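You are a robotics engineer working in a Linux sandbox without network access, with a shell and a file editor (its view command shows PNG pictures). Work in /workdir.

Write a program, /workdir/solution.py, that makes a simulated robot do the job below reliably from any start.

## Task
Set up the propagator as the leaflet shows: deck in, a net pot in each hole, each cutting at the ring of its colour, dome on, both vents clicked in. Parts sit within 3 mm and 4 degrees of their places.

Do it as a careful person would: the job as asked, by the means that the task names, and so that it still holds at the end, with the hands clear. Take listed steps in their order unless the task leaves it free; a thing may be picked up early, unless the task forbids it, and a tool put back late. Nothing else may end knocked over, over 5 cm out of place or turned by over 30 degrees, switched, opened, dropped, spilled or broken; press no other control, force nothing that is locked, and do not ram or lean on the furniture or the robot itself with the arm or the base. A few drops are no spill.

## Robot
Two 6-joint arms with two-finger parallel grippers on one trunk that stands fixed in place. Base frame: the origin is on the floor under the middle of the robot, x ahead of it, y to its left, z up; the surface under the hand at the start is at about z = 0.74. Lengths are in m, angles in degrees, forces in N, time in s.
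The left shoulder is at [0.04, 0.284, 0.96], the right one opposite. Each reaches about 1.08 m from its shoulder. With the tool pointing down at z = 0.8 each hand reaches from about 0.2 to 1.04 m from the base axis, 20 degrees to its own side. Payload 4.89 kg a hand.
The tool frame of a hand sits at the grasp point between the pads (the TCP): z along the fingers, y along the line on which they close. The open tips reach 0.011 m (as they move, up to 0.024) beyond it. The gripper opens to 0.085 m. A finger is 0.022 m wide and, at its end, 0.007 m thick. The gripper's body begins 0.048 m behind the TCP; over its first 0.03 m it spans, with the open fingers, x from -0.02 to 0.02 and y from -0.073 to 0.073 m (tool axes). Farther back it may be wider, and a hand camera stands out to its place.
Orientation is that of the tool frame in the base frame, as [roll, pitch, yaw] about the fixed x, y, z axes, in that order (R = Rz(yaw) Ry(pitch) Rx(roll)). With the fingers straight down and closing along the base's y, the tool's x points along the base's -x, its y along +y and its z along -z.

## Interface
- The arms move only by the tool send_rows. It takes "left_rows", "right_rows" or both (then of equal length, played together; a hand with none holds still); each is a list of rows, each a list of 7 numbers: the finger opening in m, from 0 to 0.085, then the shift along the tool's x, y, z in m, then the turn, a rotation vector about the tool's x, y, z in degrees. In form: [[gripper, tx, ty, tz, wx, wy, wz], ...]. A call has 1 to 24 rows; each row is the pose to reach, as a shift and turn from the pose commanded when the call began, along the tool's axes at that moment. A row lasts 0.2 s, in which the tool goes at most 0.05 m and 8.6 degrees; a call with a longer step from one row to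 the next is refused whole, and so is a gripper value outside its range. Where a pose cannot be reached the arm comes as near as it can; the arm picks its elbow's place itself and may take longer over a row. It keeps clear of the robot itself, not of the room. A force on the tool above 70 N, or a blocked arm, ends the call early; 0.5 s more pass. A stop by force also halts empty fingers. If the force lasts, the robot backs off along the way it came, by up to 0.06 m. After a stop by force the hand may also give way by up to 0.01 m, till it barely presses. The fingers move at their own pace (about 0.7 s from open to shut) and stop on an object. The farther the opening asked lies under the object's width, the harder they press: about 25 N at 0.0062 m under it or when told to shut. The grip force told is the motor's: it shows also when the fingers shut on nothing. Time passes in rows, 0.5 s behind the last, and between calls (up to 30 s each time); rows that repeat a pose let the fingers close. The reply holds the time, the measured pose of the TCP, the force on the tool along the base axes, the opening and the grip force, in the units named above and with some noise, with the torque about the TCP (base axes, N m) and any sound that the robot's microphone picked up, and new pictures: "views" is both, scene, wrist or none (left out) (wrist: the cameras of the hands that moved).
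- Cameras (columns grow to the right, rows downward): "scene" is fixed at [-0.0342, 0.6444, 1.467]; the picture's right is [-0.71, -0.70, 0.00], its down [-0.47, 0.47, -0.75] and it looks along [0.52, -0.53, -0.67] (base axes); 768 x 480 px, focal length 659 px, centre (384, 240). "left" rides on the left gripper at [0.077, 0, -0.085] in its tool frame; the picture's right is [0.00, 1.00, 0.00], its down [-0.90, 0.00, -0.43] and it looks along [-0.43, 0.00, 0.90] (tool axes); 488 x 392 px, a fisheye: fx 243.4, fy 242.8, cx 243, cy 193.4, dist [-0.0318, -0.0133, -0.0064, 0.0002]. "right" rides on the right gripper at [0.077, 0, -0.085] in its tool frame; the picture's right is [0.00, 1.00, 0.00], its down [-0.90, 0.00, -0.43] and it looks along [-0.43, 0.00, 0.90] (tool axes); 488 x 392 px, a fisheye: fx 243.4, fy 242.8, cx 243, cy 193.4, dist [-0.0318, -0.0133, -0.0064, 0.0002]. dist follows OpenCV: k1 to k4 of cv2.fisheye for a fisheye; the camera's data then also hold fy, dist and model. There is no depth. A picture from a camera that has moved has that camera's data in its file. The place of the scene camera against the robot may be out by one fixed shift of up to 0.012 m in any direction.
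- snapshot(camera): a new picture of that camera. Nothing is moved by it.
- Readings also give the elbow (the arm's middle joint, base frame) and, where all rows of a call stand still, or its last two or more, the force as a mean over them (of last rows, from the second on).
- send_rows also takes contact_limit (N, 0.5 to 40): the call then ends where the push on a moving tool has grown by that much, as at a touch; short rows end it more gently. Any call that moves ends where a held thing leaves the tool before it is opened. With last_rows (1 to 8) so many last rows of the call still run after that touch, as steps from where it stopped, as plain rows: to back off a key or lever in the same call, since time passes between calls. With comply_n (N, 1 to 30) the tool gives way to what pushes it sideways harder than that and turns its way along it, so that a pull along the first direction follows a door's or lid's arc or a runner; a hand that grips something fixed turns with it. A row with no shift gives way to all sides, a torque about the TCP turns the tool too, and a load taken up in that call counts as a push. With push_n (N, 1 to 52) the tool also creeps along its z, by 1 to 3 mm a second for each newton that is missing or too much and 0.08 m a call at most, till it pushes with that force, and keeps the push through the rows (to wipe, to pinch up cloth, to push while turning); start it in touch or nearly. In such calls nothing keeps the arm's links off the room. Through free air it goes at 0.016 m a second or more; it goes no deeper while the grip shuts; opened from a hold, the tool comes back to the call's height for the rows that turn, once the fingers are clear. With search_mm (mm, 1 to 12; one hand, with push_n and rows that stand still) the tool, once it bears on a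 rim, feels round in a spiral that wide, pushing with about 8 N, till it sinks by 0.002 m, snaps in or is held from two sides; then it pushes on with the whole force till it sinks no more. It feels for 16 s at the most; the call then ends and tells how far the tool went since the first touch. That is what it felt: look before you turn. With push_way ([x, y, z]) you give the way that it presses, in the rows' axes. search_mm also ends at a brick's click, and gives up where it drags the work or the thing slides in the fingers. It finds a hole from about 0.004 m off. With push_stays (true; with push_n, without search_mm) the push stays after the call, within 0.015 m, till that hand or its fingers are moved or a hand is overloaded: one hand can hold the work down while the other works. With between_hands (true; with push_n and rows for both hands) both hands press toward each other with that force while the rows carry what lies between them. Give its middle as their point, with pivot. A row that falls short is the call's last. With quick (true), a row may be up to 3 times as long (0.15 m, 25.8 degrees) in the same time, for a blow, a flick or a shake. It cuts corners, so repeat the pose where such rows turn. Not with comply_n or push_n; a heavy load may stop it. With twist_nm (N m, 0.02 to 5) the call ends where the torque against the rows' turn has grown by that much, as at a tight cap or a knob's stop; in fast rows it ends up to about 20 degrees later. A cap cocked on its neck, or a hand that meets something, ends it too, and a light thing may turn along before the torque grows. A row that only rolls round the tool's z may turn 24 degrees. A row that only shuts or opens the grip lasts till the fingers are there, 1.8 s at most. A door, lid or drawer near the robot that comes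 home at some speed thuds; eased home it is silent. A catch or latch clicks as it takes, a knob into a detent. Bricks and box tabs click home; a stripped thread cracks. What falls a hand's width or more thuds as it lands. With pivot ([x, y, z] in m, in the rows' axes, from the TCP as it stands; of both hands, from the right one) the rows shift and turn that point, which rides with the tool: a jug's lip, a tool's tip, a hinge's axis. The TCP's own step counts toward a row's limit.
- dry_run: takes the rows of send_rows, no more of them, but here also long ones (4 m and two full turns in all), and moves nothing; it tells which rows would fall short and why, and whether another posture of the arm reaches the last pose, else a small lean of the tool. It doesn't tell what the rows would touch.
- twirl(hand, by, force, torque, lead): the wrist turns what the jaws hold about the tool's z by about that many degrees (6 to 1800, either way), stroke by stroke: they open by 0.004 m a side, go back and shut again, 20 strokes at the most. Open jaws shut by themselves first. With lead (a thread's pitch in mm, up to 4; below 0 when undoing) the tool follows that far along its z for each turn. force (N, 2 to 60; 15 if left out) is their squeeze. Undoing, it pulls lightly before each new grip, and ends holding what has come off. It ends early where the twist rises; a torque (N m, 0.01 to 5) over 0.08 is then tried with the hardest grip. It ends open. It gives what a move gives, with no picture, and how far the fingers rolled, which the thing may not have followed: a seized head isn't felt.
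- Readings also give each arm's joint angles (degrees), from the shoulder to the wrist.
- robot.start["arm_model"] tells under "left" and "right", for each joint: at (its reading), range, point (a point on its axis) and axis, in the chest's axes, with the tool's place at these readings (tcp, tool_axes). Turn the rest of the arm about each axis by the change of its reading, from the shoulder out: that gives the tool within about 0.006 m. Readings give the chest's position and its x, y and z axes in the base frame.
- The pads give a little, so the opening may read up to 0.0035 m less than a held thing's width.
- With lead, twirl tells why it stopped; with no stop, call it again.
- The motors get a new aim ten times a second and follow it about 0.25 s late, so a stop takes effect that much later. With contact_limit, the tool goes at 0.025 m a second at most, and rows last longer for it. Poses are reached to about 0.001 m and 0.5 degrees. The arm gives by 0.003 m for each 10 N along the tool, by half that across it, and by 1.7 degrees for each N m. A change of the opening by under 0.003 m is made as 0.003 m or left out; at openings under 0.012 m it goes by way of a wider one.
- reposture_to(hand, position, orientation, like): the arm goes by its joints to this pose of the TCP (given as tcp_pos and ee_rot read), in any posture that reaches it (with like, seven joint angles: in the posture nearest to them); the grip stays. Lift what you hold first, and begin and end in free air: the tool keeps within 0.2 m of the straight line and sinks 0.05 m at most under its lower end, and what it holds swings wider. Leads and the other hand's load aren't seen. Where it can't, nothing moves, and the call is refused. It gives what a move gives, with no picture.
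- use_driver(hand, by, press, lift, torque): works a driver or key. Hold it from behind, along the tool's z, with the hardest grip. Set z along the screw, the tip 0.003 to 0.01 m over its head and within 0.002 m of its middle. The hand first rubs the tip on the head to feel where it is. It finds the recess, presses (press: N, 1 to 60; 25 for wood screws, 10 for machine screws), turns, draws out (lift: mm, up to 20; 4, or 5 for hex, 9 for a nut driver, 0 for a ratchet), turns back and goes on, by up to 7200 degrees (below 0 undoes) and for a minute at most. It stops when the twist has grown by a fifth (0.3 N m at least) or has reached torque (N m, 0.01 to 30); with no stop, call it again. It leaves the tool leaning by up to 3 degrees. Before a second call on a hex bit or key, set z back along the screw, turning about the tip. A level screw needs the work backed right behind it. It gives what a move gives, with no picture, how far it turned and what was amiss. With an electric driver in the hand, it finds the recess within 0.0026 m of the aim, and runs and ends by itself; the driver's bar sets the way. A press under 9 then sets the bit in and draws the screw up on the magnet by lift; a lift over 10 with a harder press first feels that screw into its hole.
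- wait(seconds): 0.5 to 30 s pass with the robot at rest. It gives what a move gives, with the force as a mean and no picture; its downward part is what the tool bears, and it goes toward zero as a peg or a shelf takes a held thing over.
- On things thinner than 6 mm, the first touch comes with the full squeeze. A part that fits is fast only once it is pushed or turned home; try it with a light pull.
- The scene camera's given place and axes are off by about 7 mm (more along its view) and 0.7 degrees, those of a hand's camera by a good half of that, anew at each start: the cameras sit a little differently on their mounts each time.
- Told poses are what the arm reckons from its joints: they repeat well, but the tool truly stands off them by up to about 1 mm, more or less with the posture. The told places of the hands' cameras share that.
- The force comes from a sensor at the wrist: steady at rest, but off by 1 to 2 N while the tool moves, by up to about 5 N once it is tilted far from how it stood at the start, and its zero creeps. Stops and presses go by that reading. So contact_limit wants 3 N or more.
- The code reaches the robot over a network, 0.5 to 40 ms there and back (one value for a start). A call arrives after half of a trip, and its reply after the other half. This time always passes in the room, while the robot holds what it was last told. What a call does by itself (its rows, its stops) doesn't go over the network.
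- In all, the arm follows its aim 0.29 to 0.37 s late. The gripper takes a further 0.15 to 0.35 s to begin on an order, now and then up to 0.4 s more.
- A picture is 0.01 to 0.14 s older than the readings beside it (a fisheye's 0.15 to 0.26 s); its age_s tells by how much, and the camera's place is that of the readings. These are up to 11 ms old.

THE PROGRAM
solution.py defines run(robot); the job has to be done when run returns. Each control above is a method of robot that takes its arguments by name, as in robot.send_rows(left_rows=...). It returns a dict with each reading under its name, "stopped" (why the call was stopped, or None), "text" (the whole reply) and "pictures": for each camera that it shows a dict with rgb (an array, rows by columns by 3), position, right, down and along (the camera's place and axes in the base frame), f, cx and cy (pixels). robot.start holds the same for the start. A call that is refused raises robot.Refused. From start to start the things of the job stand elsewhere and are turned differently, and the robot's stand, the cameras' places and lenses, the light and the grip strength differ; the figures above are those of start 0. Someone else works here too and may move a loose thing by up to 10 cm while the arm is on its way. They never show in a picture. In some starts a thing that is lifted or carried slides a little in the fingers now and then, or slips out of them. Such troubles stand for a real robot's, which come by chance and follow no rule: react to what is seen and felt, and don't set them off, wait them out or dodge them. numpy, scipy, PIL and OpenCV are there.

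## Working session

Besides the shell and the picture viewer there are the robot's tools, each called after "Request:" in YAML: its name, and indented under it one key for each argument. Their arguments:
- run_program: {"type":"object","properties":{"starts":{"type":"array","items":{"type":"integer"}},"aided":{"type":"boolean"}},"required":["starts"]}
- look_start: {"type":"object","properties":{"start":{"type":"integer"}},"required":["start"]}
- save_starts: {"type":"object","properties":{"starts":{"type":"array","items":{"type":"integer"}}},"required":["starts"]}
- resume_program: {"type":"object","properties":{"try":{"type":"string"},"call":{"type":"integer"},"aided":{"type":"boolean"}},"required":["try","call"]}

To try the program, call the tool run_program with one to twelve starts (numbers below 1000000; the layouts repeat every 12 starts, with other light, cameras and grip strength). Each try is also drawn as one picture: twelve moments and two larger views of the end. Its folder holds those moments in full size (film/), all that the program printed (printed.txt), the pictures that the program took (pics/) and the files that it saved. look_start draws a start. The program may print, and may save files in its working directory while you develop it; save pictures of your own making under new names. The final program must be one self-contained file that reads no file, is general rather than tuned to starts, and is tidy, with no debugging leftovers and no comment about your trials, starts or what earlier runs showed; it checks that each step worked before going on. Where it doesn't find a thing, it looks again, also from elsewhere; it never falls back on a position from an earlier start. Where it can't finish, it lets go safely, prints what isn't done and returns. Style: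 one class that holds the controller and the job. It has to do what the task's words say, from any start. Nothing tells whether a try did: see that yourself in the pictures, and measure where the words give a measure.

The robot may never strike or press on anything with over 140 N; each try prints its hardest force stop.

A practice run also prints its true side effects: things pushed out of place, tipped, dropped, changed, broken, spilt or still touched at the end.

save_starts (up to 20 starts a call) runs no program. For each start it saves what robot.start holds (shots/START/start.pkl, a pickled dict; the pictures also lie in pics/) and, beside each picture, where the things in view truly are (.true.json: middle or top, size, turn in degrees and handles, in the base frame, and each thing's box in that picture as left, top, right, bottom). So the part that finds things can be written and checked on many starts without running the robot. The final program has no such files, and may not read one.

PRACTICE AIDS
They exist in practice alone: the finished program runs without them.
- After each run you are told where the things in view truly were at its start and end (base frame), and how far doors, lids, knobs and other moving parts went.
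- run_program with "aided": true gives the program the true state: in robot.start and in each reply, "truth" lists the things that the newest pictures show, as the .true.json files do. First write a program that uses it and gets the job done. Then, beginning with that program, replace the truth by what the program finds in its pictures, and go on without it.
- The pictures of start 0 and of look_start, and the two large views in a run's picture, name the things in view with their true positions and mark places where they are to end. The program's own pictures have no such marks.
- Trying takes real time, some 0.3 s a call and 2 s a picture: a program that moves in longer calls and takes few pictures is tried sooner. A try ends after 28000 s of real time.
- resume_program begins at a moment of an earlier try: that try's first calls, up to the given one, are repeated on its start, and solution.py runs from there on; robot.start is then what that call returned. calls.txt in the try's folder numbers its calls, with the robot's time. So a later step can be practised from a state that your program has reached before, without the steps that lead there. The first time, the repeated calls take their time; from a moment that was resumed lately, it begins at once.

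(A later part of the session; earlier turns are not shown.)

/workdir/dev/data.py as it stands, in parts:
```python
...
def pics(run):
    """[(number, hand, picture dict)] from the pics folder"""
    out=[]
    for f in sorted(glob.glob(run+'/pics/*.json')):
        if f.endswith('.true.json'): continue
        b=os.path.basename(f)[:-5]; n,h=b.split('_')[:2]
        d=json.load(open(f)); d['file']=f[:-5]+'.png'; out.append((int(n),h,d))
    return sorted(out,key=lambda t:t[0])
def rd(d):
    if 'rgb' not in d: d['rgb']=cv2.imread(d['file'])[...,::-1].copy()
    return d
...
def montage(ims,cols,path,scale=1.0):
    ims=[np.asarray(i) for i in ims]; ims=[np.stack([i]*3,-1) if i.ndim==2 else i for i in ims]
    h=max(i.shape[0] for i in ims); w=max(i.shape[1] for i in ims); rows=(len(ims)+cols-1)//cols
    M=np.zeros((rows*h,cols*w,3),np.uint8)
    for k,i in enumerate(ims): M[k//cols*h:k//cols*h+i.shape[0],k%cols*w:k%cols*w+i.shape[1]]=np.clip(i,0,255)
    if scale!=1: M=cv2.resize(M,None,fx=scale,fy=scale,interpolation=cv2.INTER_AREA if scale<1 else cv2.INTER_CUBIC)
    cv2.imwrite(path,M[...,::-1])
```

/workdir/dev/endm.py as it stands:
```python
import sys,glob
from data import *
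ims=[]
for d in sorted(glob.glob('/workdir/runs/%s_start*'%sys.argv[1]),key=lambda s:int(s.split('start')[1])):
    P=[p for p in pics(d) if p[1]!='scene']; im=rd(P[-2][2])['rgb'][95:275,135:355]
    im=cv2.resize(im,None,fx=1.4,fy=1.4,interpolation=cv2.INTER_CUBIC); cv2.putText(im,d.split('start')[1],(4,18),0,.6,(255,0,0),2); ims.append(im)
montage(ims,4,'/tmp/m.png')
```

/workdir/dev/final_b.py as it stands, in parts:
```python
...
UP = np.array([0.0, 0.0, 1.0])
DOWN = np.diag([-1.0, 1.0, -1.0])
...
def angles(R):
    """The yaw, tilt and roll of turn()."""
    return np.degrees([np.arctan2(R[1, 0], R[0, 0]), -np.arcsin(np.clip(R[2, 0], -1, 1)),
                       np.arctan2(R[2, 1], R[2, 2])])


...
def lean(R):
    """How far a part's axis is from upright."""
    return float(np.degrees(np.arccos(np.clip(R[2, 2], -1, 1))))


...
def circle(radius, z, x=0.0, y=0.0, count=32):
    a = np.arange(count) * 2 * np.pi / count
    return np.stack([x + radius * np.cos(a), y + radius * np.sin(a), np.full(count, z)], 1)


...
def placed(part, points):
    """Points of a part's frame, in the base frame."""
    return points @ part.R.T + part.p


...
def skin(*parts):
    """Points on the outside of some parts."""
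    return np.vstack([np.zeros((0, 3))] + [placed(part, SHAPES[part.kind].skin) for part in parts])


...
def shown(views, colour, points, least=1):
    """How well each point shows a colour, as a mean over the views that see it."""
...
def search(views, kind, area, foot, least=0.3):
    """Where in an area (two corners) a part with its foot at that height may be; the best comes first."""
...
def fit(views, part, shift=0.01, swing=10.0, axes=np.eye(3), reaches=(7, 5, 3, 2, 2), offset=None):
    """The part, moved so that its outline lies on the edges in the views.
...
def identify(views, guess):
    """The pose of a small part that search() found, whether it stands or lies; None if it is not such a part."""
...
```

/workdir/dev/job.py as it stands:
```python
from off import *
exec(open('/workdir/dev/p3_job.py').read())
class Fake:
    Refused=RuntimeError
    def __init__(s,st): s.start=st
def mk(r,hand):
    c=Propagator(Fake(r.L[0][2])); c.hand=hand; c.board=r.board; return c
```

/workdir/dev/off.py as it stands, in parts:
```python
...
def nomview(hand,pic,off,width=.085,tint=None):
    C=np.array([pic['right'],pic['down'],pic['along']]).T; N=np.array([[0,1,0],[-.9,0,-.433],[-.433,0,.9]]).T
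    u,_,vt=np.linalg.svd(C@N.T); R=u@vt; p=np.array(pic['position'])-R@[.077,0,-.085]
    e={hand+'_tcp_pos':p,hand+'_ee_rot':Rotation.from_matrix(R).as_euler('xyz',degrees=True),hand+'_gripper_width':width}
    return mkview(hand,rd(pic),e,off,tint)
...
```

Request:
run_program:
  starts: [108,109,110,111,112,113,114,115,116,117,118,119]

```text
start 108: the program ran to its end; ended at 816 s after 464 calls; force stops 0; side effects: none; picture: runs/027_start108/film.png
truly, at the start (base frame, m): green propagator base middle [0.59, 0.04, 0.777], turned -90.0 degrees; grey cell deck middle [0.595, -0.225, 0.762], turned -90.0 degrees; black net pot middle [0.507, 0.5, 0.758], turned -10.0 degrees; lime cutting middle [0.47, -0.146, 0.801], turned 83.0 degrees; black net pot middle [0.372, 0.397, 0.768], turned 83.0 degrees; lime cutting middle [0.404, -0.374, 0.801], turned -53.0 degrees; black net pot middle [0.435, 0.299, 0.768], turned -90.0 degrees; marbled cutting middle [0.374, -0.035, 0.801], turned -93.0 degrees; black net pot middle [0.479, 0.241, 0.768], turned -88.0 degrees; marbled cutting middle [0.398, -0.219, 0.801], turned 133.0 degrees; black net pot middle [0.384, 0.18, 0.768], turned 91.0 degrees; purple cutting middle [0.435, -0.089, 0.801], turned 0.0 degrees; black net pot middle [0.435, 0.11, 0.768], turned -90.0 degrees; purple cutting middle [0.381, -0.288, 0.801], turned -73.0 degrees; clear propagator dome middle [0.595, 0.305, 0.809], turned -90.0 degrees; orange air vent middle [0.46, 0.042, 0.758], turned -90.0 degrees
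truly, at the end (base frame, m): green propagator base middle [0.59, 0.04, 0.777], turned -90.0 degrees; grey cell deck middle [0.591, 0.041, 0.804], turned -90.0 degrees; black net pot middle [0.558, -0.02, 0.779], turned -31.0 degrees; lime cutting middle [0.624, 0.1, 0.816], turned 31.0 degrees; black net pot middle [0.624, -0.02, 0.779], turned 174.0 degrees; lime cutting middle [0.557, 0.1, 0.816], turned 9.0 degrees; black net pot middle [0.558, 0.041, 0.779], turned -36.0 degrees; marbled cutting middle [0.623, 0.04, 0.816], turned 148.0 degrees; black net pot middle [0.557, 0.101, 0.779], turned -112.0 degrees; marbled cutting middle [0.557, 0.041, 0.816], turned 158.0 degrees; black net pot middle [0.624, 0.041, 0.779], turned 148.0 degrees; purple cutting middle [0.625, -0.02, 0.816], turned 20.0 degrees; black net pot middle [0.624, 0.101, 0.779], turned 4.0 degrees; purple cutting middle [0.558, -0.02, 0.816], turned 37.0 degrees; clear propagator dome middle [0.591, 0.04, 0.856], turned 90.0 degrees; orange air vent middle [0.591, 0.098, 0.897], turned -30.0 degrees
vent 2: the vent is held too deep to be pushed home
The propagator is set up.

start 109: the program ran to its end; ended at 807 s after 442 calls; force stops 0; side effects: none; picture: runs/027_start109/film.png
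truly, at the start (base frame, m): green propagator base middle [0.54, 0.09, 0.777], turned -90.0 degrees; grey cell deck middle [0.545, -0.175, 0.762], turned -90.0 degrees; black net pot middle [0.48, 0.495, 0.768], turned 106.0 degrees; lime cutting middle [0.33, -0.096, 0.801], turned -97.0 degrees; black net pot middle [0.359, 0.435, 0.768], turned 28.0 degrees; lime cutting middle [0.379, -0.389, 0.756], turned 170.0 degrees; black net pot middle [0.323, 0.326, 0.768], turned -81.0 degrees; marbled cutting middle [0.385, 0.025, 0.801], turned 0.0 degrees; black net pot middle [0.385, 0.286, 0.768], turned -90.0 degrees; marbled cutting middle [0.332, -0.168, 0.801], turned 42.0 degrees; black net pot middle [0.395, 0.224, 0.768], turned 2.0 degrees; purple cutting middle [0.385, -0.039, 0.801], turned 0.0 degrees; black net pot middle [0.326, 0.172, 0.768], turned 179.0 degrees; purple cutting middle [0.385, -0.231, 0.801], turned 0.0 degrees; clear propagator dome middle [0.565, 0.318, 0.809], turned -147.0 degrees; orange air vent middle [0.428, 0.138, 0.758], turned 125.0 degrees
truly, at the end (base frame, m): green propagator base middle [0.54, 0.09, 0.777], turned -90.0 degrees; grey cell deck middle [0.54, 0.09, 0.804], turned -90.0 degrees; black net pot middle [0.508, 0.03, 0.779], turned -153.0 degrees; lime cutting middle [0.573, 0.148, 0.816], turned 162.0 degrees; black net pot middle [0.573, 0.03, 0.779], turned 49.0 degrees; lime cutting middle [0.507, 0.149, 0.816], turned 138.0 degrees; black net pot middle [0.507, 0.089, 0.779], turned -22.0 degrees; marbled cutting middle [0.574, 0.09, 0.816], turned -3.0 degrees; black net pot middle [0.573, 0.09, 0.779], turned -36.0 degrees; marbled cutting middle [0.507, 0.09, 0.816], turned 16.0 degrees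; black net pot middle [0.573, 0.149, 0.779], turned 105.0 degrees; purple cutting middle [0.574, 0.029, 0.816], turned -57.0 degrees; black net pot middle [0.507, 0.149, 0.779], turned -159.0 degrees; purple cutting middle [0.507, 0.03, 0.816], turned 45.0 degrees; clear propagator dome middle [0.541, 0.09, 0.856], turned -90.0 degrees; orange air vent middle [0.541, 0.148, 0.897], turned -84.0 degrees
The propagator is set up.

start 110: the program ran to its end; ended at 751 s after 415 calls; force stops 0; side effects: none; picture: runs/027_start110/film.png
truly, at the start (base frame, m): green propagator base middle [0.64, 0.04, 0.777], turned -90.0 degrees; grey cell deck middle [0.645, -0.225, 0.762], turned -90.0 degrees; black net pot middle [0.507, 0.441, 0.768], turned 34.0 degrees; lime cutting middle [0.543, -0.181, 0.801], turned 92.0 degrees; black net pot middle [0.43, 0.364, 0.768], turned -150.0 degrees; lime cutting middle [0.476, -0.438, 0.756], turned -6.0 degrees; black net pot middle [0.485, 0.299, 0.768], turned -90.0 degrees; marbled cutting middle [0.514, -0.071, 0.801], turned 92.0 degrees; black net pot middle [0.485, 0.236, 0.768], turned -90.0 degrees; marbled cutting middle [0.444, -0.197, 0.801], turned -165.0 degrees; black net pot middle [0.434, 0.171, 0.768], turned 177.0 degrees; purple cutting middle [0.442, -0.126, 0.801], turned -153.0 degrees; black net pot middle [0.485, 0.11, 0.768], turned -90.0 degrees; purple cutting middle [0.427, -0.33, 0.801], turned -33.0 degrees; clear propagator dome middle [0.641, 0.284, 0.809], turned 33.0 degrees; orange air vent middle [0.488, 0.053, 0.758], turned -105.0 degrees
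truly, at the end (base frame, m): green propagator base middle [0.64, 0.04, 0.777], turned -90.0 degrees; grey cell deck middle [0.641, 0.04, 0.804], turned -90.0 degrees; black net pot middle [0.608, -0.021, 0.779], turned 136.0 degrees; lime cutting middle [0.673, 0.099, 0.816], turned -160.0 degrees; black net pot middle [0.674, -0.02, 0.779], turned -130.0 degrees; lime cutting middle [0.607, 0.1, 0.816], turned -1.0 degrees; black net pot middle [0.608, 0.039, 0.779], turned -34.0 degrees; marbled cutting middle [0.673, 0.04, 0.816], turned 148.0 degrees; black net pot middle [0.673, 0.04, 0.779], turned -144.0 degrees; marbled cutting middle [0.608, 0.039, 0.816], turned 139.0 degrees; black net pot middle [0.607, 0.1, 0.779], turned -161.0 degrees; purple cutting middle [0.675, -0.02, 0.816], turned 122.0 degrees; black net pot middle [0.673, 0.099, 0.779], turned 4.0 degrees; purple cutting middle [0.607, -0.021, 0.816], turned 30.0 degrees; clear propagator dome middle [0.641, 0.041, 0.856], turned 90.0 degrees; orange air vent middle [0.641, -0.017, 0.897], turned -104.0 degrees
The propagator is set up.

start 111: the program ran to its end; ended at 864 s after 477 calls; force stops 0; side effects: none; picture: runs/027_start111/film.png
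truly, at the start (base frame, m): green propagator base middle [0.54, -0.01, 0.777], turned -90.0 degrees; grey cell deck middle [0.545, -0.275, 0.762], turned -90.0 degrees; black net pot middle [0.471, 0.384, 0.768], turned -151.0 degrees; lime cutting middle [0.442, -0.228, 0.801], turned 83.0 degrees; black net pot middle [0.342, 0.264, 0.768], turned -12.0 degrees; lime cutting middle [0.385, -0.395, 0.801], turned 0.0 degrees; black net pot middle [0.429, 0.232, 0.768], turned 71.0 degrees; marbled cutting middle [0.349, -0.064, 0.801], turned -64.0 degrees; black net pot middle [0.281, 0.167, 0.756], turned -80.0 degrees; marbled cutting middle [0.385, -0.267, 0.801], turned 0.0 degrees; black net pot middle [0.394, 0.146, 0.768], turned -61.0 degrees; purple cutting middle [0.419, -0.139, 0.801], turned -165.0 degrees; black net pot middle [0.385, 0.06, 0.768], turned -90.0 degrees; purple cutting middle [0.333, -0.336, 0.801], turned 174.0 degrees; clear propagator dome middle [0.575, 0.223, 0.809], turned -117.0 degrees; orange air vent middle [0.41, -0.008, 0.758], turned -90.0 degrees
truly, at the end (base frame, m): green propagator base middle [0.54, -0.01, 0.777], turned -90.0 degrees; grey cell deck middle [0.541, -0.01, 0.804], turned -90.0 degrees; black net pot middle [0.573, -0.07, 0.779], turned -131.0 degrees; lime cutting middle [0.573, 0.049, 0.816], turned 17.0 degrees; black net pot middle [0.508, -0.01, 0.779], turned 46.0 degrees; lime cutting middle [0.507, 0.05, 0.816], turned 19.0 degrees; black net pot middle [0.573, -0.011, 0.779], turned 133.0 degrees; marbled cutting middle [0.572, -0.01, 0.816], turned -38.0 degrees; black net pot middle [0.507, -0.07, 0.779], turned -103.0 degrees; marbled cutting middle [0.508, -0.01, 0.816], turned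 -29.0 degrees; black net pot middle [0.507, 0.05, 0.779], turned -39.0 degrees; purple cutting middle [0.573, -0.07, 0.816], turned 122.0 degrees; black net pot middle [0.573, 0.049, 0.779], turned 6.0 degrees; purple cutting middle [0.506, -0.07, 0.816], turned -149.0 degrees; clear propagator dome middle [0.54, -0.011, 0.856], turned -90.0 degrees; orange air vent middle [0.54, -0.069, 0.897], turned -150.0 degrees
the pot for purple ring 2: a pose is out of reach
The propagator is set up.

start 112: the program ran to its end; ended at 672 s after 377 calls; force stops 0; side effects: none; picture: runs/027_start112/film.png
truly, at the start (base frame, m): green propagator base middle [0.59, -0.01, 0.777], turned -90.0 degrees; grey cell deck middle [0.595, -0.275, 0.762], turned -90.0 degrees; black net pot middle [0.418, 0.404, 0.768], turned 108.0 degrees; lime cutting middle [0.435, -0.203, 0.801], turned 0.0 degrees; black net pot middle [0.435, 0.336, 0.768], turned 67.0 degrees; lime cutting middle [0.47, -0.415, 0.801], turned -31.0 degrees; black net pot middle [0.375, 0.248, 0.768], turned -15.0 degrees; marbled cutting middle [0.38, -0.063, 0.801], turned -79.0 degrees; black net pot middle [0.442, 0.125, 0.768], turned 176.0 degrees; marbled cutting middle [0.382, -0.273, 0.801], turned 49.0 degrees; black net pot middle [0.372, 0.103, 0.768], turned -125.0 degrees; purple cutting middle [0.468, -0.123, 0.801], turned -40.0 degrees; black net pot middle [0.435, 0.06, 0.768], turned -90.0 degrees; purple cutting middle [0.473, -0.292, 0.801], turned 156.0 degrees; clear propagator dome middle [0.616, 0.26, 0.809], turned 51.0 degrees; orange air vent middle [0.46, -0.008, 0.758], turned -90.0 degrees
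truly, at the end (base frame, m): green propagator base middle [0.59, -0.01, 0.777], turned -90.0 degrees; grey cell deck middle [0.589, -0.01, 0.804], turned -90.0 degrees; black net pot middle [0.557, -0.071, 0.779], turned -149.0 degrees; lime cutting middle [0.623, 0.051, 0.816], turned 31.0 degrees; black net pot middle [0.622, -0.071, 0.779], turned 87.0 degrees; lime cutting middle [0.555, 0.049, 0.816], turned 3.0 degrees; black net pot middle [0.556, -0.011, 0.779], turned 34.0 degrees; marbled cutting middle [0.621, -0.011, 0.816], turned -37.0 degrees; black net pot middle [0.556, 0.05, 0.779], turned 176.0 degrees; marbled cutting middle [0.556, -0.012, 0.816], turned -40.0 degrees; black net pot middle [0.621, -0.011, 0.779], turned -70.0 degrees; purple cutting middle [0.622, -0.071, 0.816], turned -50.0 degrees; black net pot middle [0.622, 0.05, 0.779], turned 6.0 degrees; purple cutting middle [0.556, -0.071, 0.816], turned -148.0 degrees; clear propagator dome middle [0.59, -0.01, 0.856], turned 90.0 degrees; orange air vent middle [0.591, -0.068, 0.897], turned -150.0 degrees
The propagator is set up.

start 113: the program ran to its end; ended at 946 s after 530 calls; force stops 0; side effects: none; picture: runs/027_start113/film.png
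truly, at the start (base frame, m): green propagator base middle [0.632, -0.052, 0.777], turned 95.0 degrees; grey cell deck middle [0.645, -0.375, 0.762], turned -90.0 degrees; black net pot middle [0.498, 0.303, 0.768], turned -82.0 degrees; lime cutting middle [0.534, -0.296, 0.801], turned 132.0 degrees; black net pot middle [0.43, 0.276, 0.768], turned 121.0 degrees; lime cutting middle [0.529, -0.594, 0.756], turned -7.0 degrees; black net pot middle [0.452, 0.132, 0.768], turned -86.0 degrees; marbled cutting middle [0.485, -0.175, 0.801], turned 0.0 degrees; black net pot middle [0.562, 0.095, 0.768], turned -87.0 degrees; marbled cutting middle [0.485, -0.367, 0.801], turned 0.0 degrees; black net pot middle [0.485, 0.023, 0.768], turned -90.0 degrees; purple cutting middle [0.55, -0.22, 0.801], turned 79.0 degrees; black net pot middle [0.455, -0.043, 0.768], turned 96.0 degrees; purple cutting middle [0.502, -0.467, 0.801], turned -125.0 degrees; clear propagator dome middle [0.686, 0.185, 0.809], turned -97.0 degrees; orange air vent middle [0.51, -0.108, 0.758], turned -90.0 degrees
truly, at the end (base frame, m): green propagator base middle [0.632, -0.052, 0.777], turned 95.0 degrees; grey cell deck middle [0.632, -0.052, 0.804], turned -85.0 degrees; black net pot middle [0.669, -0.108, 0.779], turned -90.0 degrees; lime cutting middle [0.66, 0.011, 0.816], turned 155.0 degrees; black net pot middle [0.604, -0.114, 0.779], turned -134.0 degrees; lime cutting middle [0.593, 0.006, 0.816], turned 161.0 degrees; black net pot middle [0.599, -0.054, 0.779], turned -27.0 degrees; marbled cutting middle [0.665, -0.048, 0.816], turned 18.0 degrees; black net pot middle [0.66, 0.011, 0.779], turned -103.0 degrees; marbled cutting middle [0.599, -0.054, 0.816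], turned 34.0 degrees; black net pot middle [0.593, 0.006, 0.779], turned -64.0 degrees; purple cutting middle [0.669, -0.108, 0.816], turned -39.0 degrees; black net pot middle [0.665, -0.048, 0.779], turned 155.0 degrees; purple cutting middle [0.603, -0.113, 0.816], turned -136.0 degrees; clear propagator dome middle [0.632, -0.052, 0.856], turned 95.0 degrees; orange air vent middle [0.627, 0.005, 0.897], turned -20.0 degrees
the cutting for lime ring 2: the cutting is not in the hand as it was
The propagator is set up.

start 114: the program ran to its end; ended at 843 s after 452 calls; force stops 0; side effects: none; picture: runs/027_start114/film.png
truly, at the start (base frame, m): green propagator base middle [0.558, 0.01, 0.777], turned -84.0 degrees; grey cell deck middle [0.545, -0.275, 0.762], turned -90.0 degrees; black net pot middle [0.356, 0.397, 0.768], turned -81.0 degrees; lime cutting middle [0.385, -0.203, 0.801], turned 0.0 degrees; black net pot middle [0.385, 0.312, 0.768], turned -90.0 degrees; lime cutting middle [0.393, -0.486, 0.756], turned -164.0 degrees; black net pot middle [0.328, 0.249, 0.768], turned 102.0 degrees; marbled cutting middle [0.326, -0.071, 0.801], turned 135.0 degrees; black net pot middle [0.385, 0.186, 0.768], turned -90.0 degrees; marbled cutting middle [0.337, -0.306, 0.801], turned -148.0 degrees; black net pot middle [0.426, 0.118, 0.768], turned 123.0 degrees; purple cutting middle [0.43, -0.145, 0.801], turned -4.0 degrees; black net pot middle [0.281, 0.1, 0.756], turned -109.0 degrees; purple cutting middle [0.417, -0.339, 0.801], turned -122.0 degrees; clear propagator dome middle [0.57, 0.256, 0.809], turned 13.0 degrees; orange air vent middle [0.417, 0.015, 0.758], turned -68.0 degrees
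truly, at the end (base frame, m): green propagator base middle [0.558, 0.01, 0.777], turned -84.0 degrees; grey cell deck middle [0.558, 0.011, 0.804], turned -84.0 degrees; black net pot middle [0.597, -0.046, 0.779], turned -52.0 degrees; lime cutting middle [0.585, 0.073, 0.816], turned -1.0 degrees; black net pot middle [0.526, 0.007, 0.779], turned -35.0 degrees; lime cutting middle [0.519, 0.066, 0.816], turned -3.0 degrees; black net pot middle [0.591, 0.014, 0.779], turned 163.0 degrees; marbled cutting middle [0.59, 0.013, 0.816], turned -144.0 degrees; black net pot middle [0.519, 0.067, 0.779], turned -65.0 degrees; marbled cutting middle [0.526, 0.007, 0.816], turned -140.0 degrees; black net pot middle [0.585, 0.073, 0.779], turned -132.0 degrees; purple cutting middle [0.597, -0.045, 0.816], turned -38.0 degrees; black net pot middle [0.532, -0.053, 0.779], turned 86.0 degrees; purple cutting middle [0.532, -0.053, 0.816], turned -131.0 degrees; clear propagator dome middle [0.558, 0.01, 0.856], turned -84.0 degrees; orange air vent middle [0.553, 0.068, 0.897], turned 41.0 degrees
The propagator is set up.

start 115: the program ran to its end; ended at 748 s after 402 calls; force stops 0; side effects: none; picture: runs/027_start115/film.png
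truly, at the start (base frame, m): green propagator base middle [0.671, -0.033, 0.777], turned 89.0 degrees; grey cell deck middle [0.648, -0.292, 0.762], turned -114.0 degrees; black net pot middle [0.423, 0.419, 0.768], turned 149.0 degrees; lime cutting middle [0.431, -0.188, 0.801], turned 141.0 degrees; black net pot middle [0.464, 0.327, 0.768], turned -89.0 degrees; lime cutting middle [0.503, -0.483, 0.757], turned 175.0 degrees; black net pot middle [0.417, 0.231, 0.768], turned -70.0 degrees; marbled cutting middle [0.468, -0.06, 0.801], turned 1.0 degrees; black net pot middle [0.483, 0.158, 0.768], turned 36.0 degrees; marbled cutting middle [0.47, -0.252, 0.801], turned 1.0 degrees; black net pot middle [0.413, 0.135, 0.768], turned -177.0 degrees; purple cutting middle [0.469, -0.124, 0.801], turned 1.0 degrees; black net pot middle [0.467, 0.075, 0.768], turned -89.0 degrees; purple cutting middle [0.429, -0.311, 0.801], turned -124.0 degrees; clear propagator dome middle [0.659, 0.301, 0.809], turned -180.0 degrees; orange air vent middle [0.493, 0.007, 0.758], turned -89.0 degrees
truly, at the end (base frame, m): green propagator base middle [0.67, -0.034, 0.777], turned 89.0 degrees; grey cell deck middle [0.67, -0.035, 0.804], turned -91.0 degrees; black net pot middle [0.636, -0.094, 0.779], turned -107.0 degrees; lime cutting middle [0.704, 0.025, 0.816], turned 163.0 degrees; black net pot middle [0.702, -0.095, 0.779], turned -75.0 degrees; lime cutting middle [0.639, 0.026, 0.816], turned 133.0 degrees; black net pot middle [0.637, -0.033, 0.779], turned -7.0 degrees; marbled cutting middle [0.703, -0.035, 0.816], turned 61.0 degrees; black net pot middle [0.638, 0.026, 0.779], turned 32.0 degrees; marbled cutting middle [0.637, -0.033, 0.816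], turned 24.0 degrees; black net pot middle [0.703, -0.035, 0.779], turned -113.0 degrees; purple cutting middle [0.702, -0.095, 0.816], turned -42.0 degrees; black net pot middle [0.705, 0.026, 0.779], turned 5.0 degrees; purple cutting middle [0.635, -0.094, 0.816], turned -130.0 degrees; clear propagator dome middle [0.671, -0.033, 0.856], turned -91.0 degrees; orange air vent middle [0.669, -0.091, 0.897], turned -109.0 degrees
The propagator is set up.

start 116: the program ran to its end; ended at 1019 s after 590 calls; force stops 0; side effects: none; picture: runs/027_start116/film.png
truly, at the start (base frame, m): green propagator base middle [0.691, -0.082, 0.777], turned -90.0 degrees; grey cell deck middle [0.696, -0.347, 0.762], turned -90.0 degrees; black net pot middle [0.482, 0.305, 0.768], turned 90.0 degrees; lime cutting middle [0.581, -0.289, 0.801], turned -14.0 degrees; black net pot middle [0.505, 0.222, 0.768], turned 95.0 degrees; lime cutting middle [0.479, -0.489, 0.801], turned -22.0 degrees; black net pot middle [0.497, 0.164, 0.768], turned 2.0 degrees; marbled cutting middle [0.536, -0.148, 0.801], turned 0.0 degrees; black net pot middle [0.471, 0.072, 0.768], turned -127.0 degrees; marbled cutting middle [0.536, -0.34, 0.801], turned 0.0 degrees; black net pot middle [0.535, 0.05, 0.768], turned -90.0 degrees; purple cutting middle [0.536, -0.212, 0.801], turned 0.0 degrees; black net pot middle [0.535, -0.013, 0.768], turned -90.0 degrees; purple cutting middle [0.537, -0.404, 0.801], turned 0.0 degrees; clear propagator dome middle [0.72, 0.204, 0.809], turned -36.0 degrees; orange air vent middle [0.538, -0.085, 0.758], turned 48.0 degrees
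truly, at the end (base frame, m): green propagator base middle [0.691, -0.082, 0.777], turned -90.0 degrees; grey cell deck middle [0.69, -0.083, 0.804], turned -90.0 degrees; black net pot middle [0.658, -0.143, 0.779], turned -175.0 degrees; lime cutting middle [0.723, -0.022, 0.816], turned 26.0 degrees; black net pot middle [0.724, -0.143, 0.779], turned 113.0 degrees; lime cutting middle [0.656, -0.023, 0.816], turned 0.0 degrees; black net pot middle [0.658, -0.084, 0.779], turned 64.0 degrees; marbled cutting middle [0.724, -0.082, 0.816], turned -66.0 degrees; black net pot middle [0.724, -0.083, 0.779], turned -70.0 degrees; marbled cutting middle [0.658, -0.084, 0.816], turned -63.0 degrees; black net pot middle [0.656, -0.023, 0.779], turned -74.0 degrees; purple cutting middle [0.724, -0.143, 0.816], turned -55.0 degrees; black net pot middle [0.723, -0.022, 0.779], turned 6.0 degrees; purple cutting middle [0.657, -0.143, 0.816], turned 31.0 degrees; clear propagator dome middle [0.691, -0.082, 0.856], turned 90.0 degrees; orange air vent middle [0.691, -0.024, 0.897], turned 168.0 degrees
vent 2: the fingers did not close on the vent
vent 2: the fingers did not close on the vent
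vent 2: the fingers did not close on the vent
vent 2: the fingers did not close on the vent
vent 2: the fingers did not close on the vent
vent 2: the fingers did not close on the vent
The propagator is set up.

start 117: the program ran to its end; ended at 887 s after 490 calls; force stops 0; side effects: none; picture: runs/027_start117/film.png
truly, at the start (base frame, m): green propagator base middle [0.561, 0.007, 0.777], turned -86.0 degrees; grey cell deck middle [0.54, -0.227, 0.762], turned -90.0 degrees; black net pot middle [0.429, 0.507, 0.758], turned -5.0 degrees; lime cutting middle [0.331, -0.162, 0.801], turned -108.0 degrees; black net pot middle [0.377, 0.359, 0.768], turned -90.0 degrees; lime cutting middle [0.335, -0.365, 0.801], turned -27.0 degrees; black net pot middle [0.33, 0.294, 0.768], turned -176.0 degrees; marbled cutting middle [0.337, -0.022, 0.801], turned 90.0 degrees; black net pot middle [0.377, 0.233, 0.768], turned -90.0 degrees; marbled cutting middle [0.414, -0.203, 0.801], turned -160.0 degrees; black net pot middle [0.378, 0.17, 0.768], turned -90.0 degrees; purple cutting middle [0.323, -0.1, 0.801], turned -174.0 degrees; black net pot middle [0.378, 0.107, 0.768], turned -90.0 degrees; purple cutting middle [0.349, -0.265, 0.801], turned -85.0 degrees; clear propagator dome middle [0.525, 0.276, 0.809], turned 167.0 degrees; orange air vent middle [0.426, 0.04, 0.758], turned -22.0 degrees
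truly, at the end (base frame, m): green propagator base middle [0.561, 0.007, 0.777], turned -86.0 degrees; grey cell deck middle [0.561, 0.006, 0.804], turned -86.0 degrees; black net pot middle [0.533, -0.057, 0.779], turned 12.0 degrees; lime cutting middle [0.589, 0.068, 0.816], turned 156.0 degrees; black net pot middle [0.6, -0.051, 0.779], turned -75.0 degrees; lime cutting middle [0.523, 0.063, 0.816], turned -10.0 degrees; black net pot middle [0.529, 0.004, 0.779], turned -111.0 degrees; marbled cutting middle [0.595, 0.008, 0.816], turned 30.0 degrees; black net pot middle [0.594, 0.008, 0.779], turned -73.0 degrees; marbled cutting middle [0.529, 0.004, 0.816], turned 127.0 degrees; black net pot middle [0.524, 0.064, 0.779], turned -73.0 degrees; purple cutting middle [0.599, -0.051, 0.816], turned 145.0 degrees; black net pot middle [0.59, 0.068, 0.779], turned 5.0 degrees; purple cutting middle [0.532, -0.057, 0.816], turned 41.0 degrees; clear propagator dome middle [0.562, 0.006, 0.856], turned 94.0 degrees; orange air vent middle [0.558, 0.064, 0.897], turned 136.0 degrees
the cutting for marbled ring 2: the cutting is not in the hand as it was
vent 1: the vent is not where it was
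The propagator is set up.

start 118: the program ran to its end; ended at 846 s after 462 calls; force stops 0; side effects: none; picture: runs/027_start118/film.png
truly, at the start (base frame, m): green propagator base middle [0.7, 0.002, 0.777], turned -91.0 degrees; grey cell deck middle [0.663, -0.271, 0.762], turned -100.0 degrees; black net pot middle [0.501, 0.415, 0.768], turned -78.0 degrees; lime cutting middle [0.479, -0.192, 0.801], turned -103.0 degrees; black net pot middle [0.447, 0.33, 0.758], turned 87.0 degrees; lime cutting middle [0.48, -0.401, 0.801], turned 110.0 degrees; black net pot middle [0.579, 0.229, 0.768], turned 0.0 degrees; marbled cutting middle [0.48, -0.106, 0.801], turned -170.0 degrees; black net pot middle [0.489, 0.186, 0.768], turned -96.0 degrees; marbled cutting middle [0.54, -0.252, 0.801], turned -1.0 degrees; black net pot middle [0.556, 0.162, 0.768], turned -163.0 degrees; purple cutting middle [0.543, -0.124, 0.801], turned -1.0 degrees; black net pot middle [0.433, 0.102, 0.756], turned 89.0 degrees; purple cutting middle [0.539, -0.316, 0.801], turned -1.0 degrees; clear propagator dome middle [0.738, 0.239, 0.809], turned 57.0 degrees; orange air vent middle [0.556, 0.064, 0.758], turned -71.0 degrees
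truly, at the end (base frame, m): green propagator base middle [0.7, 0.002, 0.777], turned -91.0 degrees; grey cell deck middle [0.701, 0.002, 0.804], turned -91.0 degrees; black net pot middle [0.667, 0.003, 0.779], turned -17.0 degrees; lime cutting middle [0.735, 0.062, 0.816], turned 161.0 degrees; black net pot middle [0.667, -0.056, 0.779], turned -139.0 degrees; lime cutting middle [0.668, 0.064, 0.816], turned 144.0 degrees; black net pot middle [0.669, 0.063, 0.779], turned 24.0 degrees; marbled cutting middle [0.734, 0.002, 0.816], turned -155.0 degrees; black net pot middle [0.733, 0.002, 0.779], turned -36.0 degrees; marbled cutting middle [0.667, 0.003, 0.816], turned -2.0 degrees; black net pot middle [0.735, 0.062, 0.779], turned -68.0 degrees; purple cutting middle [0.733, -0.057, 0.816], turned -47.0 degrees; black net pot middle [0.733, -0.058, 0.779], turned 104.0 degrees; purple cutting middle [0.667, -0.055, 0.816], turned 35.0 degrees; clear propagator dome middle [0.7, 0.001, 0.856], turned 89.0 degrees; orange air vent middle [0.699, -0.057, 0.897], turned -71.0 degrees
The propagator is set up.

start 119: the program ran to its end; ended at 764 s after 426 calls; force stops 0; side effects: none; picture: runs/027_start119/film.png
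truly, at the start (base frame, m): green propagator base middle [0.69, 0.09, 0.777], turned -90.0 degrees; grey cell deck middle [0.695, -0.175, 0.762], turned -90.0 degrees; black net pot middle [0.61, 0.558, 0.758], turned 14.0 degrees; lime cutting middle [0.573, -0.096, 0.801], turned -49.0 degrees; black net pot middle [0.481, 0.444, 0.768], turned 12.0 degrees; lime cutting middle [0.506, -0.39, 0.757], turned -168.0 degrees; black net pot middle [0.511, 0.369, 0.768], turned 132.0 degrees; marbled cutting middle [0.535, 0.025, 0.801], turned 0.0 degrees; black net pot middle [0.495, 0.289, 0.768], turned 80.0 degrees; marbled cutting middle [0.481, -0.134, 0.801], turned -6.0 degrees; black net pot middle [0.585, 0.262, 0.768], turned -28.0 degrees; purple cutting middle [0.482, -0.057, 0.801], turned 81.0 degrees; black net pot middle [0.535, 0.16, 0.768], turned -90.0 degrees; purple cutting middle [0.535, -0.231, 0.801], turned 0.0 degrees; clear propagator dome middle [0.695, 0.355, 0.809], turned -90.0 degrees; orange air vent middle [0.56, 0.092, 0.758], turned -90.0 degrees
truly, at the end (base frame, m): green propagator base middle [0.69, 0.09, 0.777], turned -90.0 degrees; grey cell deck middle [0.691, 0.09, 0.804], turned -90.0 degrees; black net pot middle [0.659, 0.03, 0.779], turned 77.0 degrees; lime cutting middle [0.723, 0.149, 0.816], turned 39.0 degrees; black net pot middle [0.724, 0.03, 0.779], turned 32.0 degrees; lime cutting middle [0.657, 0.149, 0.816], turned -2.0 degrees; black net pot middle [0.658, 0.091, 0.779], turned -169.0 degrees; marbled cutting middle [0.725, 0.089, 0.816], turned -38.0 degrees; black net pot middle [0.724, 0.09, 0.779], turned 145.0 degrees; marbled cutting middle [0.658, 0.091, 0.816], turned -65.0 degrees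; black net pot middle [0.657, 0.15, 0.779], turned -59.0 degrees; purple cutting middle [0.724, 0.029, 0.816], turned -49.0 degrees; black net pot middle [0.723, 0.149, 0.779], turned 8.0 degrees; purple cutting middle [0.658, 0.03, 0.816], turned 29.0 degrees; clear propagator dome middle [0.69, 0.091, 0.856], turned -90.0 degrees; orange air vent middle [0.691, 0.033, 0.897], turned -150.0 degrees
The propagator is set up.
```

```bash
cd /workdir/dev; python endm.py 027; cp /tmp/m.png /tmp/end.png; cat > t.py <<'EOF'
from off import *
P=[p for p in pics('/workdir/runs/027_start116') if p[1]!='scene']
N=np.array([[0,1,0],[-.9,0,-.433],[-.433,0,.9]]).T; ims=[]
for n,h,d in P:
    C=np.array([d['right'],d['down'],d['along']]).T; u,_,vt=np.linalg.svd(C@N.T); R=u@vt; p=np.array(d['position'])-R@[.077,0,-.085]
    if n>370 and p[2]<.83:
        print(n,h[0],(p*1000).round(1),angles(R@DOWN).round(1)); im=rd(d)['rgb'][110:330,130:360].copy(); cv2.putText(im,str(n),(4,18),0,.6,(255,0,0),2); ims.append(im)
montage(ims,5,'/tmp/m.png',1)
EOF
python t.py
```

```text
387 l [538.8 -84.6 801.8] [-60.1   0.4   0. ]
405 l [ 459.7 -115.6  801.9] [-60.3   0.4   0.2]
441 r [ 458.2 -117.9  802.4] [-30.    0.3   0.4]
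477 l [ 457.9 -119.2  801.8] [-0.   0.4 -0.1]
514 r [ 457.2 -120.7  802.5] [30.1  0.2 -0.1]
551 l [ 458.4 -119.   801.3] [59.9  0.2 -0.2]
586 r [ 456.2 -119.6  802.5] [-90.    0.5  -0.1]
622 l [ 456.5 -117.9  792.5] [89.9  0.3  0.1]
```

View /tmp/m.png

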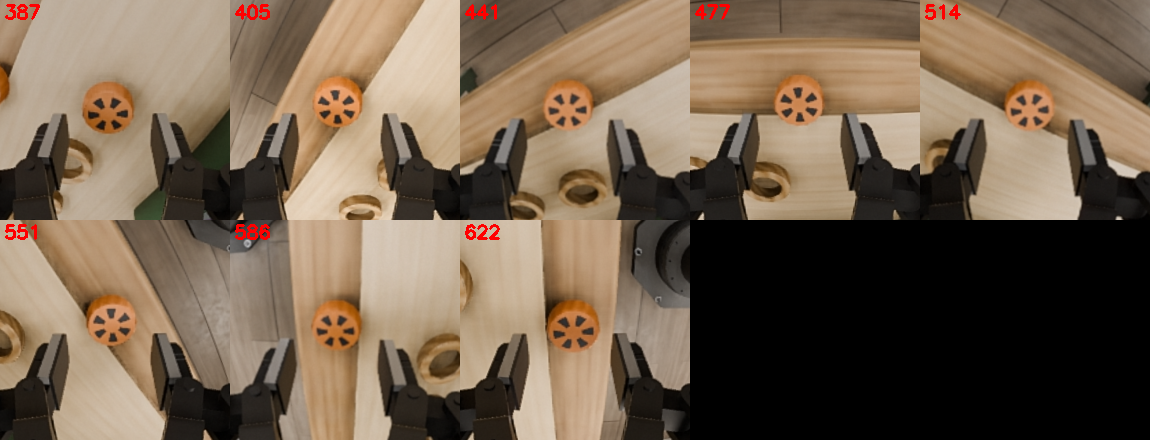

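View /tmp/end.png

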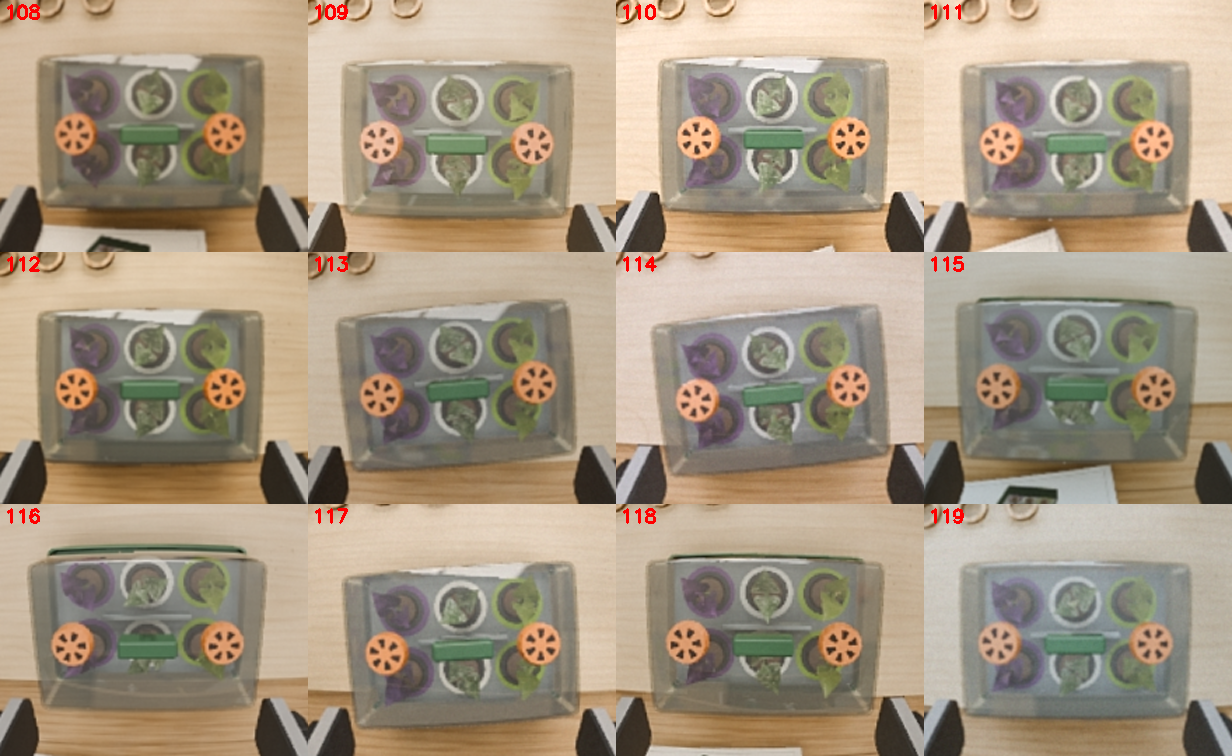

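```bash
cd /workdir/dev; cat > blind.py <<'EOF'
from job import *
class Blind:
    """views of a run without a log; calibrates like the program"""
    def __init__(s,name):
        s.P={n:(h,d) for n,h,d in pics('/workdir/runs/'+name) if h!='scene' and n>0}; s.off={}; s.tint={}; s.board=None
        for hand in ('right','left'):
            ns=[n for n in s.P if s.P[n][0]==hand][:6]; v=nomview(hand,s.P[ns[0]][1],np.zeros(6)); s.tint[hand]=v.tint
            s.off[hand]=np.zeros(6); V=[s.view(n) for n in ns[1:]]
            g=max((fit([v],g,(.02,.02,.003),(4,4,10),reaches=(12,10,7,5,3,2,2)) for z in (.745,.787) for g in search([v],'deck',((.25,-.7),(.9,.7)),z,.5)[:2]),key=lambda p:p.share)
            d=fit(V,g,.02,(2,2,10),reaches=(9,8,6,4,3,2,2),offset=s.off[hand]); s.board=s.board or d.p[2]
    def view(s,n,width=.085):
        h,d=s.P[n]; return nomview(h,d,s.off[h],width,s.tint[h])
    def views(s,a,b): return [s.view(n) for n in s.P if a<=n<=b]
    def groups(s):
        """runs of six survey views"""
        ns=[n for n in s.P]; z=[s.P[n][1]['position'][2] for n in ns]; al=[s.P[n][1]['right'] for n in ns]; out=[]; i=0
        while i+6<=len(ns):
            if all(abs(al[j][1])>.99 and abs(z[j]-1.045)<.025 for j in range(i,i+6)) and len({s.P[n][0] for n in ns[i:i+6]})==1: out.append(ns[i:i+6]); i+=6
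            else: i+=1
        return out
EOF
cat > t.py <<'EOF'
from blind import *
b=Blind('027_start116'); print(b.board,b.off)
for g in b.groups():
    V=[b.view(n) for n in g]
    for guess in search(V,'vent',((.42,-.16),(.5,-.08)),b.board,.42):
        p=identify(V,guess)
        if p:
            x,y,_=placed(p,.013*UP); print(g[0],b.P[g[0]][0],(p.p*1000).round(1),'rise %.1f'%(1000*(skin(p)[:,2].min()-b.board)),'l%.1f s%.2f'%(lean(p.R),p.score),'col %.2f'%shown(V,'board',circle(.035,b.board,x,y)).mean())
EOF
export OMP_NUM_THREADS=1 OPENBLAS_NUM_THREADS=1; timeout 400 python t.py
```

```text
Traceback (most recent call last):
  File "/workdir/dev/t.py", line 2, in <module>
    b=Blind('027_start116'); print(b.board,b.off)
  File "/workdir/dev/blind.py", line 9, in __init__
    g=max((fit([v],g,(.02,.02,.003),(4,4,10),reaches=(12,10,7,5,3,2,2)) for z in (.745,.787) for g in search([v],'deck',((.25,-.7),(.9,.7)),z,.5)[:2]),key=lambda p:p.share)
ValueError: max() iterable argument is empty
```

```bash
cd /workdir; md5sum solution.py dev/final_b.py; ls; ls dev; grep -n "def on_bench" -A48 solution.py
```

```text
8b34fc19001c77529e5efc26b202b358  solution.py
8b34fc19001c77529e5efc26b202b358  dev/final_b.py
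__pycache__
dev
lst.py
pics
runs
shots
solution.py
start0
blind.py
build.sh
c1.py
c2.py
calls.py
cr.py
data.py
deckstat.py
e.py
e1.py
e2.py
e3.py
e4.py
e5.py
e6.py
ed.py
endm.py
exp.py
expsum.py
final_a.py
final_b.py
g1.py
harness.py
holdstat.py
job.py
leaf.py
lm.py
mkres.py
mm.py
mont.py
moved.py
off.py
off0.pkl
off0b.pkl
p1_geom.py
p2a_parts.py
p2a_v4.py
p2b_sight.py
p2b_v4.py
p3_arm.py
p3_job.py
p3_job_v1.py
p3_job_v2.py
p3_job_v3.py
p3_job_v4.py
res.py
resume.py
resume2.py
rooms.py
sabotage.py
stopdeck.py
t.py
t1.py
t10.py
t11.py
t12.py
t2.py
t3.py
t4.py
t5.py
t6.py
t7.py
t8.py
t9.py
tr.sh
u1.py
u2.py
u3.py
u4.py
u5.py
u6.py
u7.py
u8.py
v1.py
v2.py
v3.py
v4.py
v5.py
v6.py
v7.py
v8.py
v9.py
vis.py
w1.py
w2.py
w3.py
w4.py
xlib.py
873:    def on_bench(self, part, views):
874-        """Whether a part that was seen rests on the table, the board or a stand. An upright one is set straight."""
875-        rise = skin(part)[:, 2].min() - self.board
876-        if not -BOARD - 0.007 < rise < STAND + 0.004:
877-            return False
878-        if lean(part.R) < 10:
879-            x, y, _ = placed(part, SHAPES[part.kind].middle * UP)
880-            on_board = rise > -0.55 * BOARD or shown(views, "board", circle(0.035, self.board, x, y)).mean() > 0.65
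881-            part.p = np.array([x, y, self.board + (STAND if rise > 0.008 else 0 if on_board else -BOARD)])
882-            part.R = turn(angles(part.R)[0])
883-        return True
884-
885-    def is_new(self, part, others):
886-        """Whether a part that was seen is none of the others, and none that is seated."""
887-        middle = SHAPES[part.kind].middle * UP
888-        known = [(other, 0.022) for other in others] + [(self.seat(kind, index), 0.01) for kind, index in self.seated]
889-        return all(other.kind != part.kind or np.linalg.norm(placed(other, middle) - placed(part, middle)) > least
890-                   for other, least in known)
891-
892-    def look_round(self, kind):
893-        """Views of the deck or the dome from three sides."""
894-        target = placed(self.locate(kind), TOPS[kind] * UP)
895-        return [view for yaw, tilt in ((-80, 15), (0, 20), (70, 15))
896-                for view in self.look(target, 0.26, yaw * SIDES[self.hand], tilt)]
897-
898-    def review(self):
899-        """Looks into the deck's holes and notes what sits in them; gives the views."""
900-        views, deck = self.look_round("deck"), self.big["deck"]
901-        for index, (colour, _) in enumerate(HOLES):
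902-            pot, cutting = self.seat("pot", index), self.seated.pop(("cutting", index), None)
903-            planted = self.sits("cutting", index, views)
904-            if planted or self.sits("pot", index, views):
905-                self.seated["pot", index] = inner(pot, deck.p, deck.R)
906-            else:
907-                self.seated.pop(("pot", index), None)
908-            if planted:
909-                part = spin_leaves(views, self.seat("cutting", index))
910-                if cutting or part.colour == colour:
911-                    self.seated["cutting", index] = cutting or inner(part, deck.p, deck.R)
912-                elif self.is_new(part, self.loose):
913-                    self.loose.append(altered(part, score=1.0))
914-        return views
915-
916-    def search_top(self, holder, kind):
917-        """Finds parts of a kind that have fallen on the deck or the dome."""
918-        self.use_for(self.big[holder].p)
919-        views, middle = self.review() if holder == "deck" else self.look_round(holder), self.big[holder].p
920-        level = middle[2] + TOPS[holder]
921-        for guess in search(views, kind, (middle[:2] - 0.12, middle[:2] + 0.12), level, 0.42):
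```

```bash
cd /workdir; cat dev/blind.py; cat dev/t.py; ls runs 2>/dev/null | tail -30
```

```text
from job import *
class Blind:
    """views of a run without a log; calibrates like the program"""
    def __init__(s,name):
        s.P={n:(h,d) for n,h,d in pics('/workdir/runs/'+name) if h!='scene' and n>0}; s.off={}; s.tint={}; s.board=None
        for hand in ('right','left'):
            ns=[n for n in s.P if s.P[n][0]==hand][:6]; v=nomview(hand,s.P[ns[0]][1],np.zeros(6)); s.tint[hand]=v.tint
            s.off[hand]=np.zeros(6); V=[s.view(n) for n in ns[1:]]
            g=max((fit([v],g,(.02,.02,.003),(4,4,10),reaches=(12,10,7,5,3,2,2)) for z in (.745,.787) for g in search([v],'deck',((.25,-.7),(.9,.7)),z,.5)[:2]),key=lambda p:p.share)
            d=fit(V,g,.02,(2,2,10),reaches=(9,8,6,4,3,2,2),offset=s.off[hand]); s.board=s.board or d.p[2]
    def view(s,n,width=.085):
        h,d=s.P[n]; return nomview(h,d,s.off[h],width,s.tint[h])
    def views(s,a,b): return [s.view(n) for n in s.P if a<=n<=b]
    def groups(s):
        """runs of six survey views"""
        ns=[n for n in s.P]; z=[s.P[n][1]['position'][2] for n in ns]; al=[s.P[n][1]['right'] for n in ns]; out=[]; i=0
        while i+6<=len(ns):
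            if all(abs(al[j][1])>.99 and abs(z[j]-1.045)<.025 for j in range(i,i+6)) and len({s.P[n][0] for n in ns[i:i+6]})==1: out.append(ns[i:i+6]); i+=6
            else: i+=1
        return out
from blind import *
b=Blind('027_start116'); print(b.board,b.off)
for g in b.groups():
    V=[b.view(n) for n in g]
    for guess in search(V,'vent',((.42,-.16),(.5,-.08)),b.board,.42):
        p=identify(V,guess)
        if p:
            x,y,_=placed(p,.013*UP); print(g[0],b.P[g[0]][0],(p.p*1000).round(1),'rise %.1f'%(1000*(skin(p)[:,2].min()-b.board)),'l%.1f s%.2f'%(lean(p.R),p.score),'col %.2f'%shown(V,'board',circle(.035,b.board,x,y)).mean())
020_start64
021_start62
022_start100
022_start101
022_start102
022_start103
022_start104
022_start105
022_start106
022_start107
022_start96
022_start97
022_start98
022_start99
023_start98
024_start98
025_start98
026_start98
027_start108
027_start109
027_start110
027_start111
027_start112
027_start113
027_start114
027_start115
027_start116
027_start117
027_start118
027_start119
```

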